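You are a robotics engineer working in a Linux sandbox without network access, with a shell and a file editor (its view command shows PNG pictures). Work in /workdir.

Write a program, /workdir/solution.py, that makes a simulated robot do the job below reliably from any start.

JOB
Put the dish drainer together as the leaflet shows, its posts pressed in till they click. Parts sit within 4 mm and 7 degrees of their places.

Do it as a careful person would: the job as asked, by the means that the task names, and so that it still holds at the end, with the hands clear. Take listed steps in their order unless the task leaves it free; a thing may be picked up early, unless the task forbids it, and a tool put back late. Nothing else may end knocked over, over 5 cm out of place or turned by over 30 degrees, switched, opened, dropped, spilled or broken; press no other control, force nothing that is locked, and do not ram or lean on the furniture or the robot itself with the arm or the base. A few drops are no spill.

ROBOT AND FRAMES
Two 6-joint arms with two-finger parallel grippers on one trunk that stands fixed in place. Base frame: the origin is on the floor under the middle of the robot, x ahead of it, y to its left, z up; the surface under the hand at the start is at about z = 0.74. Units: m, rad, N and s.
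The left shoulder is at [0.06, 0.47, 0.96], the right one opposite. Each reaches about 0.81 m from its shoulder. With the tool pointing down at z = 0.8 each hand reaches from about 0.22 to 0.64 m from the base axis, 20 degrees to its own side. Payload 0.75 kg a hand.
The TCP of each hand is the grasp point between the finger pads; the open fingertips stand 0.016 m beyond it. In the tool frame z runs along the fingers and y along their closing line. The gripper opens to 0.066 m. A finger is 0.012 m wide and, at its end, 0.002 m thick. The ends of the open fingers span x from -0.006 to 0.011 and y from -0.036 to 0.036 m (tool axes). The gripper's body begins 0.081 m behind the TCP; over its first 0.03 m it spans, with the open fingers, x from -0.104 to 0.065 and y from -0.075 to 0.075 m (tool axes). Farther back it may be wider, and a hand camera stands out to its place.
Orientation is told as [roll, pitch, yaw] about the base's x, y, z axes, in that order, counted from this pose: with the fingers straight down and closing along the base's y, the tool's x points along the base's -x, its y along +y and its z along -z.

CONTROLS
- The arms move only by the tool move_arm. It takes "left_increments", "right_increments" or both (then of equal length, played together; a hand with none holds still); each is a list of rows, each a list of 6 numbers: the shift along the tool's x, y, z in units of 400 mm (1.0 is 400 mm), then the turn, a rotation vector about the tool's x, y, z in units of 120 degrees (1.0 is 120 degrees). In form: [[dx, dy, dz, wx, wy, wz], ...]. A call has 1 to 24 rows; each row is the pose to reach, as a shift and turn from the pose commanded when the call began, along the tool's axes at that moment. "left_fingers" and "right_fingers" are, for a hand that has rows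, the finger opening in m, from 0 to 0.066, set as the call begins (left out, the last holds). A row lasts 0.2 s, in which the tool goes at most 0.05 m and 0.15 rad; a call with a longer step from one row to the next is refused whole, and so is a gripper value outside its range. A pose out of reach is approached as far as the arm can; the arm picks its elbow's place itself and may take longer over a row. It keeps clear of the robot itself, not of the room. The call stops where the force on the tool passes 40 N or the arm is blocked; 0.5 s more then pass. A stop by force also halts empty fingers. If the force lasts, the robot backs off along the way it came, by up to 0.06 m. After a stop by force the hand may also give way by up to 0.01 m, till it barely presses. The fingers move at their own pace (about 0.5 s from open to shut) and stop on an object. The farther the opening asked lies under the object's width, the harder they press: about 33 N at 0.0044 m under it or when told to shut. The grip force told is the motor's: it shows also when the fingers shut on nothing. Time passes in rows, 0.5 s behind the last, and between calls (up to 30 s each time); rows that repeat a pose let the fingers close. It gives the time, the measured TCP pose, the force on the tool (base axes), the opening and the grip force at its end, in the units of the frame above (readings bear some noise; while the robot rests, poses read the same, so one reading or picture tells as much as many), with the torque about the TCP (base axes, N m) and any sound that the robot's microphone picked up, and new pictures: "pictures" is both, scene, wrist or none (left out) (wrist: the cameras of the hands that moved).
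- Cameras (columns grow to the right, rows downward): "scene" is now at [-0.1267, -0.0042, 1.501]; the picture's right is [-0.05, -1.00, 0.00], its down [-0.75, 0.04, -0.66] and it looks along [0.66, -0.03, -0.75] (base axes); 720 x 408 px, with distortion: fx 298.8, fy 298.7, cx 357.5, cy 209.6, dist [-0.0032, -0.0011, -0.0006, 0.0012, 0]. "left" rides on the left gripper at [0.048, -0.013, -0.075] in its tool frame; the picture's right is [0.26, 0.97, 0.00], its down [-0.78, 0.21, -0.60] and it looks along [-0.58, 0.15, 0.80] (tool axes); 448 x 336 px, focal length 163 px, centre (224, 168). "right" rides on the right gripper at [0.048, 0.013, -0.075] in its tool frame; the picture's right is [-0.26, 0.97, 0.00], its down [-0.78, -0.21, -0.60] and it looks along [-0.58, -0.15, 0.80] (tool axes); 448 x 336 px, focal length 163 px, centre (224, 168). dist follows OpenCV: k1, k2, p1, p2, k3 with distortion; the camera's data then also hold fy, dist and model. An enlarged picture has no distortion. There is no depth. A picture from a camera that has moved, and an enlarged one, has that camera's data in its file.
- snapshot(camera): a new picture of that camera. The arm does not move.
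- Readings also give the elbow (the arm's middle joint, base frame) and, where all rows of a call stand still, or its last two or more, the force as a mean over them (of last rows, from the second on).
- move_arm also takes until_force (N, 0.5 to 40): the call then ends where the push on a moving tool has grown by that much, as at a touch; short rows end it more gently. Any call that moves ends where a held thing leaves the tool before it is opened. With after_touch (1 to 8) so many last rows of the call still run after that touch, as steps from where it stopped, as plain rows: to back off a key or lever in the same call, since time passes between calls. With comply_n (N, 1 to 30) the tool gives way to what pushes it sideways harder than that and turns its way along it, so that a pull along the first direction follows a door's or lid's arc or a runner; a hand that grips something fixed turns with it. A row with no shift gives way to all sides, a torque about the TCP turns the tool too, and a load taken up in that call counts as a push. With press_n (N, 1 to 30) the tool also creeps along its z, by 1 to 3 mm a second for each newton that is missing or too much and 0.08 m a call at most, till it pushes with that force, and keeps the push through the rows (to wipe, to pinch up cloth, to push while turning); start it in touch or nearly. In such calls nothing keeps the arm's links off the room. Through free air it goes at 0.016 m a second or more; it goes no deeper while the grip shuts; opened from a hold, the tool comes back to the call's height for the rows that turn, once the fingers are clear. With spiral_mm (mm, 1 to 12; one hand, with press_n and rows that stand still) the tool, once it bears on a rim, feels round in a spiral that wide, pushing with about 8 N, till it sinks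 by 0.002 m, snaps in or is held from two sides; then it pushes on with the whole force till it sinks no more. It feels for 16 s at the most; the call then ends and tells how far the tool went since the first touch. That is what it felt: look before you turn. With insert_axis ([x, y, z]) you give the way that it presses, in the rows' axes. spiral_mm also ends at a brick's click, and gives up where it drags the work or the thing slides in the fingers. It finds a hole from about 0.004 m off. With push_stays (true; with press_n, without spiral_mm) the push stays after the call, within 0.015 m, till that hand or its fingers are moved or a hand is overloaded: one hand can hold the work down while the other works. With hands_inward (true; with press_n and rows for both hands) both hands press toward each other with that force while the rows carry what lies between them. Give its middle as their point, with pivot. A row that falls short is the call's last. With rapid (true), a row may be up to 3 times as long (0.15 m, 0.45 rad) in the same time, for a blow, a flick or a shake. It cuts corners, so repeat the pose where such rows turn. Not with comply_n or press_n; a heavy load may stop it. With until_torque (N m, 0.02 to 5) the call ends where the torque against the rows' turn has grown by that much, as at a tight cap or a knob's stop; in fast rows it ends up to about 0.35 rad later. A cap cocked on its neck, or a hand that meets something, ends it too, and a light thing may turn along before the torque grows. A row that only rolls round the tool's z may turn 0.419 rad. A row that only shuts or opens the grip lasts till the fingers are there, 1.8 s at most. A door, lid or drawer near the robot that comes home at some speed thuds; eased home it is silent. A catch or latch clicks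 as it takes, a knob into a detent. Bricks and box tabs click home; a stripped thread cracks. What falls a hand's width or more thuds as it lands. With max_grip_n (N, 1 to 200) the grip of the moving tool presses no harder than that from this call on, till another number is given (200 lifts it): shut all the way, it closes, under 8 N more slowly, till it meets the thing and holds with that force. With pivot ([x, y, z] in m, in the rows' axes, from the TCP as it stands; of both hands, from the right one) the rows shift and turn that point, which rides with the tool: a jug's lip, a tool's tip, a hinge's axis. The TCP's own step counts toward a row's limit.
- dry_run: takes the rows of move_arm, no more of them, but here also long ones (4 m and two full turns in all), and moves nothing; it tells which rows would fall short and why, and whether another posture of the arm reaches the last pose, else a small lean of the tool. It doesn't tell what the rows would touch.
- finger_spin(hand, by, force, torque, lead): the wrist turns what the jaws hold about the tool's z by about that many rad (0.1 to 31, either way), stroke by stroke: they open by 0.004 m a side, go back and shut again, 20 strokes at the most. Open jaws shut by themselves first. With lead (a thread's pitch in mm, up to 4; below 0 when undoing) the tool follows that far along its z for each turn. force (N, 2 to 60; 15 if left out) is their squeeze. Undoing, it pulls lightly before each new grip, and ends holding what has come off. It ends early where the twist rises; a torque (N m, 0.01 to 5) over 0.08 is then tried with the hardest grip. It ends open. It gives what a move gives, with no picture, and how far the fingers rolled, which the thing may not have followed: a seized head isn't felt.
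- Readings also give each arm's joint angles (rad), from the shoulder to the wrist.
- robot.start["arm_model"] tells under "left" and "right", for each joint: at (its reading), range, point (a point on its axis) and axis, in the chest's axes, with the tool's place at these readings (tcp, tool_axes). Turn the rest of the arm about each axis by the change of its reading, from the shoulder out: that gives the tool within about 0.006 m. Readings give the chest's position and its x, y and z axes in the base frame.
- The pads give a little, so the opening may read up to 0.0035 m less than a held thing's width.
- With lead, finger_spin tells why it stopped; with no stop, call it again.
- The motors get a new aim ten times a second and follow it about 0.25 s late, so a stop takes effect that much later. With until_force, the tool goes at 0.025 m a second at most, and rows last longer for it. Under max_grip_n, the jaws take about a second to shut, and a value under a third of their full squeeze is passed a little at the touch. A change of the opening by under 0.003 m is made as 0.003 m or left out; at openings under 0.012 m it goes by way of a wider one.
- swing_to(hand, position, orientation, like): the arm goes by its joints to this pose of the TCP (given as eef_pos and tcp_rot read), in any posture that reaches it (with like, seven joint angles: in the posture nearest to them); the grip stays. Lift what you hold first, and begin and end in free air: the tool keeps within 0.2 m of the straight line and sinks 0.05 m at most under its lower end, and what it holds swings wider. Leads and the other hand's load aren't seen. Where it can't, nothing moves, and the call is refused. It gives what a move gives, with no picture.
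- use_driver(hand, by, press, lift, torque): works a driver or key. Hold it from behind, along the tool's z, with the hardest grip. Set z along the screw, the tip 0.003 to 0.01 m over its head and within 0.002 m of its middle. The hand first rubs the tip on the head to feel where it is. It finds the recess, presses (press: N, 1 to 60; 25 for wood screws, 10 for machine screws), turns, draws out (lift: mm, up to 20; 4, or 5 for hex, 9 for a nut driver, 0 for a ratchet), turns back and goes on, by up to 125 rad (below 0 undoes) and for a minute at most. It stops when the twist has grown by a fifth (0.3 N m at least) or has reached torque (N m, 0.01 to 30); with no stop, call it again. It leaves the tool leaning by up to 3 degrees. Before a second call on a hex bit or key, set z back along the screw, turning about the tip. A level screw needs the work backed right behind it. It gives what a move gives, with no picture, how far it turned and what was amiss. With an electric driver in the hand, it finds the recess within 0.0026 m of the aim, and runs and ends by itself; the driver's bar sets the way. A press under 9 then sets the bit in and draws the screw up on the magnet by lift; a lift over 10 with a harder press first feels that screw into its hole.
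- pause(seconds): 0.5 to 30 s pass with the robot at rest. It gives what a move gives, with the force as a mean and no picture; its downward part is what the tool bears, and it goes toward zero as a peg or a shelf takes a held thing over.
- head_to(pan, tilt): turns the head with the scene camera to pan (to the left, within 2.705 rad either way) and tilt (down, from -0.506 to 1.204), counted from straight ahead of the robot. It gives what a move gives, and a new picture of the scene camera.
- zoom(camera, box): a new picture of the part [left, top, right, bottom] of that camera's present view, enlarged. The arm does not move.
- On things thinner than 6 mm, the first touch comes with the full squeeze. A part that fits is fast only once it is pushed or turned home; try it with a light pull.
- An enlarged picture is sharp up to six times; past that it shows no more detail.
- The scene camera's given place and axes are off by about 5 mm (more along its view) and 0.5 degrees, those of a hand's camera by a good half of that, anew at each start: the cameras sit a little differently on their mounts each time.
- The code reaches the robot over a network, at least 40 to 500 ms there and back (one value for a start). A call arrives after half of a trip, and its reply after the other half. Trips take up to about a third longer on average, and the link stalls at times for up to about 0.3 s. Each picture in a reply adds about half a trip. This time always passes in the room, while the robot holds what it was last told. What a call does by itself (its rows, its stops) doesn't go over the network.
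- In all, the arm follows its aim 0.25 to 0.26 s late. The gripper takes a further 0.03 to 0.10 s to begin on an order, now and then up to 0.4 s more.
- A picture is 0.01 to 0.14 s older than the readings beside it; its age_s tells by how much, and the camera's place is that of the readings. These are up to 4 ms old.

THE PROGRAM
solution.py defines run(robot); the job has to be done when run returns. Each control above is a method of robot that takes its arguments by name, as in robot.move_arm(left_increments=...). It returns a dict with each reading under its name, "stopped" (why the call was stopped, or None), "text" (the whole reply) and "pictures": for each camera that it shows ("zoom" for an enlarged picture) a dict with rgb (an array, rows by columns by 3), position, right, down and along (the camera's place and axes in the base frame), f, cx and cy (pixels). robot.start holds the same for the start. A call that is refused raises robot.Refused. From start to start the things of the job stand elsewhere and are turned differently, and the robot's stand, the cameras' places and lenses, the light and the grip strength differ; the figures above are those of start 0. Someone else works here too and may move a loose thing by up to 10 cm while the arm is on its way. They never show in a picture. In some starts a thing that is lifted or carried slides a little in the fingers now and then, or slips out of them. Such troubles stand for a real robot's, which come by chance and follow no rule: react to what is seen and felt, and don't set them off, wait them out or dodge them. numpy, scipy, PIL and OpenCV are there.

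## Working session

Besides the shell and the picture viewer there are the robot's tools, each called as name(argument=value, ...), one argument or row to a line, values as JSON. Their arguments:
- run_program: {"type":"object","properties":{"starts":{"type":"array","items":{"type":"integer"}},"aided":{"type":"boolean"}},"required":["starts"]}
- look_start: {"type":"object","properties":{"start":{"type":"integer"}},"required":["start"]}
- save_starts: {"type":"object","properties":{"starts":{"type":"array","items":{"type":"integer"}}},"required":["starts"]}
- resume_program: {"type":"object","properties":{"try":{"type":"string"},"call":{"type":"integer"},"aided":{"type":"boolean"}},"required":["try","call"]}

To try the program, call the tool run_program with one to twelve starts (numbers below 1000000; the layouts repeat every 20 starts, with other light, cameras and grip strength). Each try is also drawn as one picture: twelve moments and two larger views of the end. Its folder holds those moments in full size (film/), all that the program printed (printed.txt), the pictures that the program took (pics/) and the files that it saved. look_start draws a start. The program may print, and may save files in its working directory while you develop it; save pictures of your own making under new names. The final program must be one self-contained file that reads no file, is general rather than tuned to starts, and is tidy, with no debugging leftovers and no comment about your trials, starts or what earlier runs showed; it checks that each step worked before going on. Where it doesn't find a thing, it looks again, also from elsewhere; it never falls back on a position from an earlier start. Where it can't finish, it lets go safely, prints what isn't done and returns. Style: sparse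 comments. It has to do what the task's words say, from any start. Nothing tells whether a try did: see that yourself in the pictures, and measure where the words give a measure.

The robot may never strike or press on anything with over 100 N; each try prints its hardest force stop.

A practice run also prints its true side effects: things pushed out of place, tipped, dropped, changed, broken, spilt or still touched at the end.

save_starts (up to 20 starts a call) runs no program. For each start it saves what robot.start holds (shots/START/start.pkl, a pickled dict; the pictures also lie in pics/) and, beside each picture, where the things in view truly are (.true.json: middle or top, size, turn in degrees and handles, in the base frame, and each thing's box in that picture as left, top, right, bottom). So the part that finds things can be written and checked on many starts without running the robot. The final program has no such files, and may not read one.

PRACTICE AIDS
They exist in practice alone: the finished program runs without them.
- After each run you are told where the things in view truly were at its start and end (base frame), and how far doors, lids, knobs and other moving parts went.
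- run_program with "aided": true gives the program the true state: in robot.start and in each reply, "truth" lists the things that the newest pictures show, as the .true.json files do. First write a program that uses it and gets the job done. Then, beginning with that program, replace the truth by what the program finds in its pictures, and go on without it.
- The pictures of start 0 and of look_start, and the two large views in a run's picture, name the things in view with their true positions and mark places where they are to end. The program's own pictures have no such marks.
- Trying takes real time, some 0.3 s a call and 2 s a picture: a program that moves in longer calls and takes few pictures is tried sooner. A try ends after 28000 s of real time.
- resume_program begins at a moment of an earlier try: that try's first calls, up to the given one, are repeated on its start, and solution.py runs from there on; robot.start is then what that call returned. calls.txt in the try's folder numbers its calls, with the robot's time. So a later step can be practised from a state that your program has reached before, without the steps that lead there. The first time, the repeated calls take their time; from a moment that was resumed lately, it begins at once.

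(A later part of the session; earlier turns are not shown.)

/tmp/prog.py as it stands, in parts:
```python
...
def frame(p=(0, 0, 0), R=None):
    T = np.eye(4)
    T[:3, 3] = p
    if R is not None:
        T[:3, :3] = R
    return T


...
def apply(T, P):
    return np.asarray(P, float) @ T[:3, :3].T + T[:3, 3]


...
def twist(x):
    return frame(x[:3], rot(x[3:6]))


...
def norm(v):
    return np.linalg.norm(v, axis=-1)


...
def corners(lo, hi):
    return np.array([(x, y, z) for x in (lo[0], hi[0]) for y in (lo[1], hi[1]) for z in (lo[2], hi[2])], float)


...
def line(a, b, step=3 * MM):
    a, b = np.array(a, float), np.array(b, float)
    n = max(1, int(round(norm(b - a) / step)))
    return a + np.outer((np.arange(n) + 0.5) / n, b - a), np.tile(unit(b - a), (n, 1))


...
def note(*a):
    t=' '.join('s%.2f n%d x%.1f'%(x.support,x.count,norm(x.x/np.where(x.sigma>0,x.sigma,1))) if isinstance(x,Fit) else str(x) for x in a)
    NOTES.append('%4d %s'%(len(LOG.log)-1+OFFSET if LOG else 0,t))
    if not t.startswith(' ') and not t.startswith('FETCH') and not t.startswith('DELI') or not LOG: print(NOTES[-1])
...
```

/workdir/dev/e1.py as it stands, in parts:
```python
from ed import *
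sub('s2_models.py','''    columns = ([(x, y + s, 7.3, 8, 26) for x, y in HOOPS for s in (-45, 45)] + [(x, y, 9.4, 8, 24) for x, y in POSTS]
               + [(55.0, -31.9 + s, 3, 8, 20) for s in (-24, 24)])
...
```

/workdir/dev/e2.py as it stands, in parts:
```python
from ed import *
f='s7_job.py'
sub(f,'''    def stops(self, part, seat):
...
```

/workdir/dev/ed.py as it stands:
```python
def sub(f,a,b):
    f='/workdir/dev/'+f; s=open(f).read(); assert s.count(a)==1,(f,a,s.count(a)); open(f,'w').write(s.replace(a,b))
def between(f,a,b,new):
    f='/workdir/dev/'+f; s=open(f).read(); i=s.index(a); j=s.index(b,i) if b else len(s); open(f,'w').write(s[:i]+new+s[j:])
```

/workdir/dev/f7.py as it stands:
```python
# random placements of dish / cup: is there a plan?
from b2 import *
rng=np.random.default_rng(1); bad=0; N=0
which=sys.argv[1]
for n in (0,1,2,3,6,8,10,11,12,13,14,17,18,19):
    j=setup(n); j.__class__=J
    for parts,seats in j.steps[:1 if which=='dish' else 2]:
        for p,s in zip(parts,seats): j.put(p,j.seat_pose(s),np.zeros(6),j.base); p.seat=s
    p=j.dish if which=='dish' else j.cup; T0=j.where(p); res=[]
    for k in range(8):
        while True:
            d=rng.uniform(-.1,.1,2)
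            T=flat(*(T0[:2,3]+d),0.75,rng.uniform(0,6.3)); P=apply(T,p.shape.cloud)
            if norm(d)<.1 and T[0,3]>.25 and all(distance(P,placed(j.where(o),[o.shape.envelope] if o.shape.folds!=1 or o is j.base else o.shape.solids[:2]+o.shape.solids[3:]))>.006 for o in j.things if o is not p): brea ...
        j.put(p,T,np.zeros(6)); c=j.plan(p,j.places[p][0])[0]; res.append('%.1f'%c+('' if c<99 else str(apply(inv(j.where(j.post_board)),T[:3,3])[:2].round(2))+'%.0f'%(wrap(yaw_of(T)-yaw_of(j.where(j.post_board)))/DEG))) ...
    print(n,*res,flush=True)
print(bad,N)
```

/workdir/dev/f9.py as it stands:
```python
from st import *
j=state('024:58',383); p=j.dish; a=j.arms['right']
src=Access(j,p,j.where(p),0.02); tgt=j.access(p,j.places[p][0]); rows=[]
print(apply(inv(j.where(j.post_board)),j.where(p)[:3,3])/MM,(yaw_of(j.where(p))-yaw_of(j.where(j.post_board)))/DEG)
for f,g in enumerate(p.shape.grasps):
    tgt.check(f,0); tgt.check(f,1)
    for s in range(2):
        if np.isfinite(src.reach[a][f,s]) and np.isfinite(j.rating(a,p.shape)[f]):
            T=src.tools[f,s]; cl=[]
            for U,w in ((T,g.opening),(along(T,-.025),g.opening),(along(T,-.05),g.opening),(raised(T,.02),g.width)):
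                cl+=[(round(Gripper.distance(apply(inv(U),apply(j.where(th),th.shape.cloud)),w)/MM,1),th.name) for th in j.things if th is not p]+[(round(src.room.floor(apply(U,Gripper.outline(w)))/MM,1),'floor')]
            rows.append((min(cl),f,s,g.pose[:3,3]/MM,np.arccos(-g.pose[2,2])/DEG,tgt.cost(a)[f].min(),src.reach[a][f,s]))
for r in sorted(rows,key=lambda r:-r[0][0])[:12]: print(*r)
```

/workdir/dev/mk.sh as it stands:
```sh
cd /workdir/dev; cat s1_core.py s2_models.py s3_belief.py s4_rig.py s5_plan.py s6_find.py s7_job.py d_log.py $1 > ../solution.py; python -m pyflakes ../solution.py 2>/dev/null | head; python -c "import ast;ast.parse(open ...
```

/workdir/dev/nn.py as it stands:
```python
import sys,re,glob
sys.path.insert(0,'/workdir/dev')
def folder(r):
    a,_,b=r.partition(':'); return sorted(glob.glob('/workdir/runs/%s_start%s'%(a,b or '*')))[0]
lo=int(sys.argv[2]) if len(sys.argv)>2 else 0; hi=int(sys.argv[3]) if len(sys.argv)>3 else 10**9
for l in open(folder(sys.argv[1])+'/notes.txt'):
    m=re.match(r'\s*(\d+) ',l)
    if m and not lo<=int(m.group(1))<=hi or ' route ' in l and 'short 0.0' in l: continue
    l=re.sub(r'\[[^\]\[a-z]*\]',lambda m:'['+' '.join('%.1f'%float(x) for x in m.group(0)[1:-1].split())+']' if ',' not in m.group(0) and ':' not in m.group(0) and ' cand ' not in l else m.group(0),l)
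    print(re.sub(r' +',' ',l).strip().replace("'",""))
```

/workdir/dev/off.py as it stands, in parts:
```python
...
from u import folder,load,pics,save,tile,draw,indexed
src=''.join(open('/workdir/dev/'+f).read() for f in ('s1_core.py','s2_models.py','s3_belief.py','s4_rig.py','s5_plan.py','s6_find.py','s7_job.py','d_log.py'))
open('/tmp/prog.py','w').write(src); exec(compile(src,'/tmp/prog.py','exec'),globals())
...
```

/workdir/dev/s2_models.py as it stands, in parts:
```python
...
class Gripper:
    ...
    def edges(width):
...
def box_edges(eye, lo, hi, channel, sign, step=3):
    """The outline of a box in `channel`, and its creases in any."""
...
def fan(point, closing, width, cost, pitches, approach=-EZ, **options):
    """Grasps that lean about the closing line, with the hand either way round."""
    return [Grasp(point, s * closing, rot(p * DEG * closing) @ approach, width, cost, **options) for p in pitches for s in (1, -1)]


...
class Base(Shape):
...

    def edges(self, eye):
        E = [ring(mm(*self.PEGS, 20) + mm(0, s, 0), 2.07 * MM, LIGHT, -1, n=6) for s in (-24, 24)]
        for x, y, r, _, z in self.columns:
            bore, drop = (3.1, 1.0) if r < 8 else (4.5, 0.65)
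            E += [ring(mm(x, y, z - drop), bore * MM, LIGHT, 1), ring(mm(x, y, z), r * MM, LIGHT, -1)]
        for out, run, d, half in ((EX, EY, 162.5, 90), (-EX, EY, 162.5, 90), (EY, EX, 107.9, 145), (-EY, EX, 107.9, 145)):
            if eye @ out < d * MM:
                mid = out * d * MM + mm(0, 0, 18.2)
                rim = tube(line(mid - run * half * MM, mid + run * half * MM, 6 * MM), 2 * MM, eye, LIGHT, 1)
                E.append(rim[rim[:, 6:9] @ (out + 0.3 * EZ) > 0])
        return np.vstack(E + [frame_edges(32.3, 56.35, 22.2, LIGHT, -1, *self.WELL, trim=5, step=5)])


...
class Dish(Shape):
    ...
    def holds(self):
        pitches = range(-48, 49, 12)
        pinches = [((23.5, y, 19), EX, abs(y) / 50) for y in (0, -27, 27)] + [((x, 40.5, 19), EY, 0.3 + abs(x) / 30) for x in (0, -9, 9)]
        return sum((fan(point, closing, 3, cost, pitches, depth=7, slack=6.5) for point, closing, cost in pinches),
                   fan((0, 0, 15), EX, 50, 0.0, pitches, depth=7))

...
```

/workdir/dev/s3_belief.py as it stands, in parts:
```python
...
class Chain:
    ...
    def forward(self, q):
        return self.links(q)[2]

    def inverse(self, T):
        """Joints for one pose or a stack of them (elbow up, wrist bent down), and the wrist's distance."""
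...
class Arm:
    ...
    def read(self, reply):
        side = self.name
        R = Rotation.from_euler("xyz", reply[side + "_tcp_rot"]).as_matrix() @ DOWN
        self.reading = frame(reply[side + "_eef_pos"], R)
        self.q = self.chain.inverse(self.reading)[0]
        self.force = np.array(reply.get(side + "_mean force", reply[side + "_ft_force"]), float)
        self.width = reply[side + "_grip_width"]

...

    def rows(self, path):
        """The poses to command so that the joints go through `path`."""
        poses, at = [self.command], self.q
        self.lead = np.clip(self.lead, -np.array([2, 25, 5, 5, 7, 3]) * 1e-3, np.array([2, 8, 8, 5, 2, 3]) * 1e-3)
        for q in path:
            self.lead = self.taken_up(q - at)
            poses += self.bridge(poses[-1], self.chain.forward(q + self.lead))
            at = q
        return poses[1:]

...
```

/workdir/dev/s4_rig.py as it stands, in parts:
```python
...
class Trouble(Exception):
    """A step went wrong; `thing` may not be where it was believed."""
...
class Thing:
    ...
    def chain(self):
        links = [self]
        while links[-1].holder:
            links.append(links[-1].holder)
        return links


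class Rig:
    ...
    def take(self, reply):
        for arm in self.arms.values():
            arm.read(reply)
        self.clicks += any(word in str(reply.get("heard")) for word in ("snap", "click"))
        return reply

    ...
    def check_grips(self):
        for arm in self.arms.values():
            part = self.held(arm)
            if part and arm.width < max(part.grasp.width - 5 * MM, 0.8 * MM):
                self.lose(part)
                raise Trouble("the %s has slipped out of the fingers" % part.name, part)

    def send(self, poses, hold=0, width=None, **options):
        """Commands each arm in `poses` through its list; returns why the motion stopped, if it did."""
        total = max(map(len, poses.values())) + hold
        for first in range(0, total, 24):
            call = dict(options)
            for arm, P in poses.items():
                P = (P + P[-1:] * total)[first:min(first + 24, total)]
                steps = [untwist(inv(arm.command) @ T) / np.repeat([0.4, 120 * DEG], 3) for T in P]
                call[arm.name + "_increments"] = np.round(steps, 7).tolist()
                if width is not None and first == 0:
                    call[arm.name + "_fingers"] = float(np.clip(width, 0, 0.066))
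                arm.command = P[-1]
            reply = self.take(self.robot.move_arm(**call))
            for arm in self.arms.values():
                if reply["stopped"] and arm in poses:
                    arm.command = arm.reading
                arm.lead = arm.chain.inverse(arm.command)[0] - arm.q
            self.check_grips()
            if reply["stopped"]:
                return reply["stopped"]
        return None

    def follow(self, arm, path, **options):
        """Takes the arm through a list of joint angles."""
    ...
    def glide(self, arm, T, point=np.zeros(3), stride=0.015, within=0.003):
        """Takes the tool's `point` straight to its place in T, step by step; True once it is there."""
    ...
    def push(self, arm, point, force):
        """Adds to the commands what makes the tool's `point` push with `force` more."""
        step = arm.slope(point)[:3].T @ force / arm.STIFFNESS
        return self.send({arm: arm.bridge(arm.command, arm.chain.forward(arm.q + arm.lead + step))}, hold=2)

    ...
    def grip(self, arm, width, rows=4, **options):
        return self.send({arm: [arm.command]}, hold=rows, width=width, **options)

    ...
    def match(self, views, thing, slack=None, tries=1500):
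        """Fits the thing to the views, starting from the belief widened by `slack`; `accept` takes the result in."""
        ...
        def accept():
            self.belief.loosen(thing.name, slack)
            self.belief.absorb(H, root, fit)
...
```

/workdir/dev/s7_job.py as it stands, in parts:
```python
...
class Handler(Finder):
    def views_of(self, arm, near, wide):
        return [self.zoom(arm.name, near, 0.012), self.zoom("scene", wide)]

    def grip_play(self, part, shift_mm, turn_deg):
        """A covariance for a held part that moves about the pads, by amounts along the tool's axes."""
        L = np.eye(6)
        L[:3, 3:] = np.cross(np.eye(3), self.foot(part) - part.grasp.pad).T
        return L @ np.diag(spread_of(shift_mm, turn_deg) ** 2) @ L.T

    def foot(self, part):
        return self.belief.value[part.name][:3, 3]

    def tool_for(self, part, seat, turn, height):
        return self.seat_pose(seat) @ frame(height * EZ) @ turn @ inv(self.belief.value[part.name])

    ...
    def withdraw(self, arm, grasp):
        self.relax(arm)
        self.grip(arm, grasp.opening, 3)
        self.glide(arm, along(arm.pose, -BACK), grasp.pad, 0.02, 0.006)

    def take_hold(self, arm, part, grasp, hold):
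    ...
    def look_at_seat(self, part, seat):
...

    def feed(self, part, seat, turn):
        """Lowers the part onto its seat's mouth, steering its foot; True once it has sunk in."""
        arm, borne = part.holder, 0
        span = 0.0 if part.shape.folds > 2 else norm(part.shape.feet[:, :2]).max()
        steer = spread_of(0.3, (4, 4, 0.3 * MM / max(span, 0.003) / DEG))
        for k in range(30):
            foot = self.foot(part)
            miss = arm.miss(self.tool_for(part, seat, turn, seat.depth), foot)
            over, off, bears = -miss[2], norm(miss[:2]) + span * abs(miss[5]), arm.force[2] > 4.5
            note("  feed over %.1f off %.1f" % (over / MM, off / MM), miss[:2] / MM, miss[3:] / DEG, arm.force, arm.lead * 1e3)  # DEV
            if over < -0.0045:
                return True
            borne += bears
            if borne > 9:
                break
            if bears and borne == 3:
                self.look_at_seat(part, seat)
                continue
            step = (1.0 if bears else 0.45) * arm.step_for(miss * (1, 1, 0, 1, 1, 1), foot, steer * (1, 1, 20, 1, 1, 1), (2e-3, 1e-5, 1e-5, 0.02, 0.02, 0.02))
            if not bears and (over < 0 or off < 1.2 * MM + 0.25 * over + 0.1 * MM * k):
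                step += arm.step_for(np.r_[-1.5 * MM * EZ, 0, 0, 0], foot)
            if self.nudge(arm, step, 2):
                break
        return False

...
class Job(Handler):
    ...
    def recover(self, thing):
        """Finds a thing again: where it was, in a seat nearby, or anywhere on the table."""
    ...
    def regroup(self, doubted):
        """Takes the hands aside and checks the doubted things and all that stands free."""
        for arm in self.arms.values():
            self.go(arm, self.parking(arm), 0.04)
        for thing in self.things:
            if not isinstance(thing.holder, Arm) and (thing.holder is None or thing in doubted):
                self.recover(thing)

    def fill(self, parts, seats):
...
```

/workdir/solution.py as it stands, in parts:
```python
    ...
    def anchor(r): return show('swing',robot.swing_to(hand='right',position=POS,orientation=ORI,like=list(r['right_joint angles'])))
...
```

View /workdir/runs/024_start58/film.png

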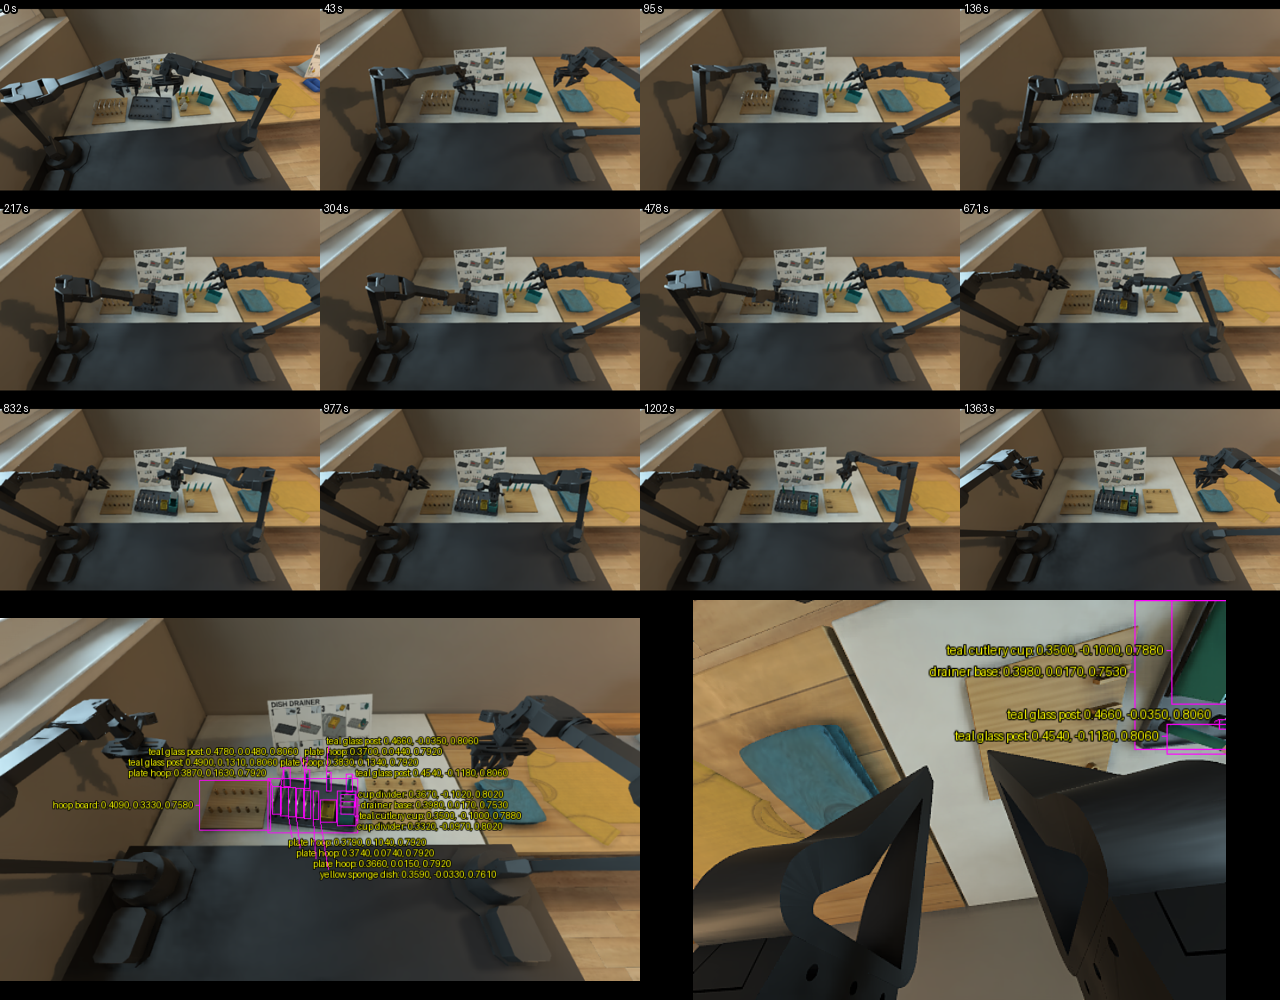

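```bash
cd /workdir/dev; python slides.py 024:58 024:46 024:48 024:52 024:56 | cut -c1-200 | tail -12; cat > e3.py <<'E'
from ed import *
f='s3_belief.py'
sub(f,'''        self.q = self.chain.inverse(self.reading)[0]
''','''        self.q, self.angles = self.chain.inverse(self.reading)[0], reply[side + "_joint angles"]
''')
f='s4_rig.py'
sub(f,'''    def send(self, poses,''','''    def anchor(self, arm):
        """Tells the robot outright which pose is commanded, as its own record of that can shift."""
        orientation = Rotation.from_matrix(arm.command[:3, :3] @ DOWN).as_euler("xyz")
        try:
            self.take(self.robot.swing_to(hand=arm.name, position=arm.command[:3, 3].tolist(),
                                          orientation=orientation.tolist(), like=list(arm.angles)))
        except self.robot.Refused as e:
            note("REFUSED", e)  # DEV
            pass
        arm.lead = arm.chain.inverse(arm.command)[0] - arm.q

    def send(self, poses,''')
sub(f,'''                arm.lead = arm.chain.inverse(arm.command)[0] - arm.q
            self.check_grips()
''','''                arm.lead = arm.chain.inverse(arm.command)[0] - arm.q
                if arm in poses and np.abs(arm.lead[[2, 4]]).max() > 0.075 and norm(arm.force) < 12:
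                    note("ADRIFT", arm.lead * 1e3, arm.force)  # DEV
                    arm.command = arm.chain.forward(arm.q + arm.free_lead())
                    self.anchor(arm)
            self.check_grips()
''')
sub('s3_belief.py','''    def rows(self, path):
        """The poses to command so that the joints go through `path`."""
        poses, at = [self.command], self.q
        self.lead = np.clip(self.lead, -np.array([2, 25, 5, 5, 7, 3]) * 1e-3, np.array([2, 8, 8, 5, 2, 3]) * 1e-3)
''','''    def free_lead(self):
        """The commands' lead without any push."""
        return np.clip(self.lead, -np.array([2, 25, 5, 5, 7, 3]) * 1e-3, np.array([2, 8, 8, 5, 2, 3]) * 1e-3)

    def rows(self, path):
        """The poses to command so that the joints go through `path`."""
        poses, at, self.lead = [self.command], self.q, self.free_lead()
''')
f='s7_job.py'
sub(f,'''        self.grip(arm, grasp.opening, 3)
''','''        self.grip(arm, grasp.opening, 3)
        self.anchor(arm)
''')
sub(f,'''            self.look_at_seat(part, seat)
            self.glide(arm, self.tool_for(part, seat, turn, seat.depth + 0.008), self.foot(part), 0.008, 0.002)
''','''            self.look_at_seat(part, seat)
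            T = self.tool_for(part, seat, turn, seat.depth + 0.008)
            if norm(gap(arm.pose, T)[3:]) > 10 * DEG:
                raise Trouble("the %s has turned in the fingers" % part.name)
            self.glide(arm, T, self.foot(part), 0.008, 0.002)
''')
sub(f,'''    def feed(self, part, seat, turn):''','''    def examine(self, part):
        """Finds how a held part lies in the fingers, trying its turns about their closing line."""
        arm, held, pad = part.holder, self.belief.value[part.name], frame(part.grasp.pad)
        around = apply(arm.pose, part.grasp.pad + corners(-0.08 * np.ones(3), 0.08 * np.ones(3)))
        views, fits = self.views_of(arm, around, around), []
        for lean in np.arange(-80, 81, 20) * DEG:
            self.belief.value[part.name] = pad @ twist(np.r_[0, 0, 0, lean * EY]) @ inv(pad) @ held
            fit = self.match(views, part, self.grip_play(part, (6, 0.5, 6), (6, 9, 6)), 3000)
            fits.append((fit.support * (fit.count > 20) - 0.03 * abs(lean), self.belief.value[part.name], fit))
        note("  examine", ["%.2f" % f[0] for f in fits])  # DEV
        support, self.belief.value[part.name], fit = max(fits, key=lambda f: f[0])
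        if support < part.shape.trust:
            self.belief.value[part.name] = held
            raise Trouble("the %s is not seen in the hand" % part.name, part)
        fit.accept()

    def feed(self, part, seat, turn):''')
sub(f,'''            if not isinstance(thing.holder, Arm) and (thing.holder is None or thing in doubted):
                self.recover(thing)
''','''            if thing.holder is None or thing in doubted:
                self.examine(thing) if isinstance(thing.holder, Arm) else self.recover(thing)
''')
between('s2_models.py','''        pitches = range(-48, 49, 12)
        pinches =''','''    def edges(self, eye):
        return np.vstack([box_edges(eye, (-25.05''','''        walls = [(23.5, y, EX, abs(y) / 50) for y in (0, -12, 12, -24, 24)] + [(x, 40.5, EY, 0.3 + abs(x) / 30) for x in (0, -5, 5, -9, 9)]
        grasps = fan((0, 0, 15), EX, 50, 0.0, range(-48, 49, 12), depth=7)
        for x, y, closing, cost in walls:
            for z, depth, extra in ((19, 7, 0.0), (21.5, 11, 0.7)):
                grasps += fan((x, y, z), closing, 3, cost + extra, range(-48, 49, 6), depth=depth, slack=6.5)
        return grasps

''')
E
python e3.py; sed -i 's/        walls = \[(23.5/        pinches = [(23.5/; s/in walls:$/in pinches:/' s2_models.py; sed -n '/^class Dish/,/def edges/p' s2_models.py; python f9.py | head -8; time python f7.py dish | tail -16
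```

```text
024:58 656 post 1 [-3.  0.  2.] [ 1. -4.  1.]
024:46 
024:48 400 sponge dish [1. 1. 6.] [-0.  1. -0.]
024:52 
024:56 160 hoop 2 [-6. -1.  2.] [ 1. -7.  1.]; 417 ROOM sponge dish [-4.  2.  5.]; 431 sponge dish [1. 1. 5.] [-1. -1. -0.]
class Dish(Shape):
    boxes = walls(25, 42, 0, 26, 2.8) + [((-25, -42, 0), (25, 42, 2.5))]
    feet = mm((0, 24, 3), (0, -24, 3))
    falls = [(0, 90, 0), (90, 0, 0), (180, 0, 0)]

    def holds(self):
        pinches = [(23.5, y, EX, abs(y) / 50) for y in (0, -12, 12, -24, 24)] + [(x, 40.5, EY, 0.3 + abs(x) / 30) for x in (0, -5, 5, -9, 9)]
        grasps = fan((0, 0, 15), EX, 50, 0.0, range(-48, 49, 12), depth=7)
        for x, y, closing, cost in pinches:
            for z, depth, extra in ((19, 7, 0.0), (21.5, 11, 0.7)):
                grasps += fan((x, y, z), closing, 3, cost + extra, range(-48, 49, 6), depth=depth, slack=6.5)
        return grasps

    def edges(self, eye):
[-66.54  23.55   8.79] -86.92279002355785
(np.float64(8.3), 'post 2') 411 0 [-1.83 40.5  32.75] 6.000000000000026 0.0019317516427731188 0.004050406890998464
(np.float64(7.7), 'post 2') 479 0 [-6.83 40.5  32.75] 6.000000000000026 0.0018737680867689538 0.0038711477489570922
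(np.float64(7.3), 'post 2') 615 0 [-10.83  40.5   32.75] 6.000000000000026 0.0018288031858440927 0.0037343853390013368
(np.float64(6.1), 'divider 2') 547 0 [ 3.17 40.5  32.75] 6.000000000000026 0.001991786059374671 0.004239425829352842
(np.float64(5.1), 'divider 2') 546 0 [ 9.13 40.5  32.13] 6.000000000000026 0.0004590658006527415 0.004499048755860096
(np.float64(4.8), 'divider 2') 413 0 [-0.65 40.5  32.88] 11.999999999999986 0.00927816101900633 0.06478416216675077
(np.float64(4.6), 'divider 2') 481 0 [-5.65 40.5  32.88] 11.999999999999986 0.008952839275658537 0.05349819192860307
0 0.4 0.4 0.4 2.5 0.4 0.4 0.4 1.1
1 0.3 0.3 1.8 2.3 2.0 0.3 2.3 0.3
2 0.3 0.3 0.3 0.3 0.9 0.3 0.3 0.3
3 0.3 0.3 1.5 0.3 3.0 0.6 3.2 0.3
6 0.3 0.3 0.3 0.3 0.3 0.3 0.3 1.3
8 0.3 0.3 0.3 0.3 0.3 0.3 0.3 0.3
10 0.3 0.4 0.3 0.5 0.3 0.3 0.3 0.3
11 0.3 0.3 0.3 1.1 0.3 0.3 0.3 0.3
12 0.3 2.0 0.3 0.3 0.3 0.3 0.3 0.3
13 0.3 0.5 0.3 0.3 0.3 0.3 0.4 0.3
14 0.3 0.3 0.3 2.7 0.3 0.6 0.3 0.3
17 0.3 0.3 0.3 0.6 0.3 0.5 0.5 0.3
18 0.3 0.9 0.5 0.9 0.3 1.0 2.5 3.5
19 0.3 0.3 0.3 0.3 1.1 0.3 0.3 0.3
0 112
real	0m18.579s
user	0m18.584s
sys	0m0.064s
```

```bash
cd /workdir/dev; python nn.py 024:56 100 122 | cut -c1-140; ls ../runs | tail -12; sh mk.sh; python b2.py 0 7 18
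```

```text
100 draw h 3.6 [2.7 -0.5] [-0.1 -0.6 0.1] [-0.9 0.2 -5.6] [0.0 -33.4 -3.3 -5.0 5.5 -0.7]
101 draw h 5.2 [2.8 -0.2] [-0.1 -0.7 0.1] [0.3 0.3 -6.6] [-0.3 -40.5 -2.9 -5.5 4.0 0.1]
103 see hoop board [left, scene] 0 s0.76 n439 x1.8
103 host moved [0.5 -0.5 2.3] [-0.7 0.1 -0.2]
104 draw h 7.5 [1.9 -0.2] [-0.1 -0.6 0.2] [2.1 -0.2 -6.6] [-0.9 -47.6 0.8 -4.7 0.9 2.0]
105 draw h 10.3 [2.0 -0.2] [0.0 -0.6 0.2] [0.1 0.2 -7.3] [-0.7 -52.2 1.8 -5.4 -1.9 4.7]
106 draw h 16.6 [-0.7 0.1] [0.1 0.2 0.1] [4.2 0.0 -7.1] [-0.8 -45.7 2.0 -4.8 2.8 5.0]
108 see hoop board [left, scene] 0 s0.69 n422 x4.4
108 host moved [3.5 -4.4 13.9] [-4.0 -0.5 -0.3]
109 sink h 17.4 [-1.3 0.0] [0.1 0.3 0.2] [0.7 -0.5 -5.4]
110 sink h 7.1 [-1.8 0.8] [-0.0 0.3 0.1] [1.0 -0.9 -2.3]
111 sink h 3.4 [-2.2 1.0] [-0.0 0.4 0.1] [1.7 -0.5 0.9]
112 sink h 2.5 [-2.4 0.9] [0.1 0.4 0.1] [1.7 -0.3 2.2]
113 sink h 1.7 [-2.2 1.1] [0.2 0.5 0.1] [3.5 -0.5 3.1]
114 sink h 0.3 [-1.1 0.4] [0.1 0.2 0.1] [0.3 -0.6 4.6]
121 see hoop 2 [scene, left] 0 s0.66 n226 x1.9
121 see hoop 2 [scene, left] 1 s0.68 n226 x0.7
121 PLACED hoop 2 [1.3 -0.0 0.4]
121 TROUBLE the hoop 2 binds in its seat
024_start50
024_start51
024_start52
024_start56
024_start57
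024_start58
024_start59
025_start50
026_start50
027_start50
028_start50
029_start50Traceback (most recent call last):
  File "/tmp/prog.py", line 1018, in anchor
    self.take(self.robot.swing_to(hand=arm.name, position=arm.command[:3, 3].tolist(),
              ^^^^^^^^^^^^^^^^^^^
AttributeError: 'Fake' object has no attribute 'swing_to'

During handling of the above exception, another exception occurred:

Traceback (most recent call last):
  File "/workdir/dev/b2.py", line 54, in <module>
    try: j.assemble()
         ~~~~~~~~~~^^
  File "/tmp/prog.py", line 2068, in assemble
    self.fill(parts, seats)
    ~~~~~~~~~^^^^^^^^^^^^^^
  File "/tmp/prog.py", line 2055, in fill
    self.advance(parts, seats)
    ~~~~~~~~~~~~^^^^^^^^^^^^^^
  File "/tmp/prog.py", line 2012, in advance
    self.deliver(part, seat)
    ~~~~~~~~~~~~^^^^^^^^^^^^
  File "/tmp/prog.py", line 2003, in deliver
    self.insert(part, stop, turn, click=bool(part.shape.pokes) and stop is seat)
    ~~~~~~~~~~~^^^^^^^^^^^^^^^^^^^^^^^^^^^^^^^^^^^^^^^^^^^^^^^^^^^^^^^^^^^^^^^^^
  File "/tmp/prog.py", line 1792, in insert
    self.release(part, seat)
    ~~~~~~~~~~~~^^^^^^^^^^^^
  File "/workdir/dev/b2.py", line 45, in release
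    Job.release(s,part,seat)
    ~~~~~~~~~~~^^^^^^^^^^^^^
  File "/tmp/prog.py", line 1644, in release
    self.withdraw(arm, part.grasp)
    ~~~~~~~~~~~~~^^^^^^^^^^^^^^^^^
  File "/tmp/prog.py", line 1619, in withdraw
    self.anchor(arm)
    ~~~~~~~~~~~^^^^^
  File "/tmp/prog.py", line 1020, in anchor
    except self.robot.Refused as e:
           ^^^^^^^^^^^^^^^^^^
AttributeError: 'Fake' object has no attribute 'Refused'
```

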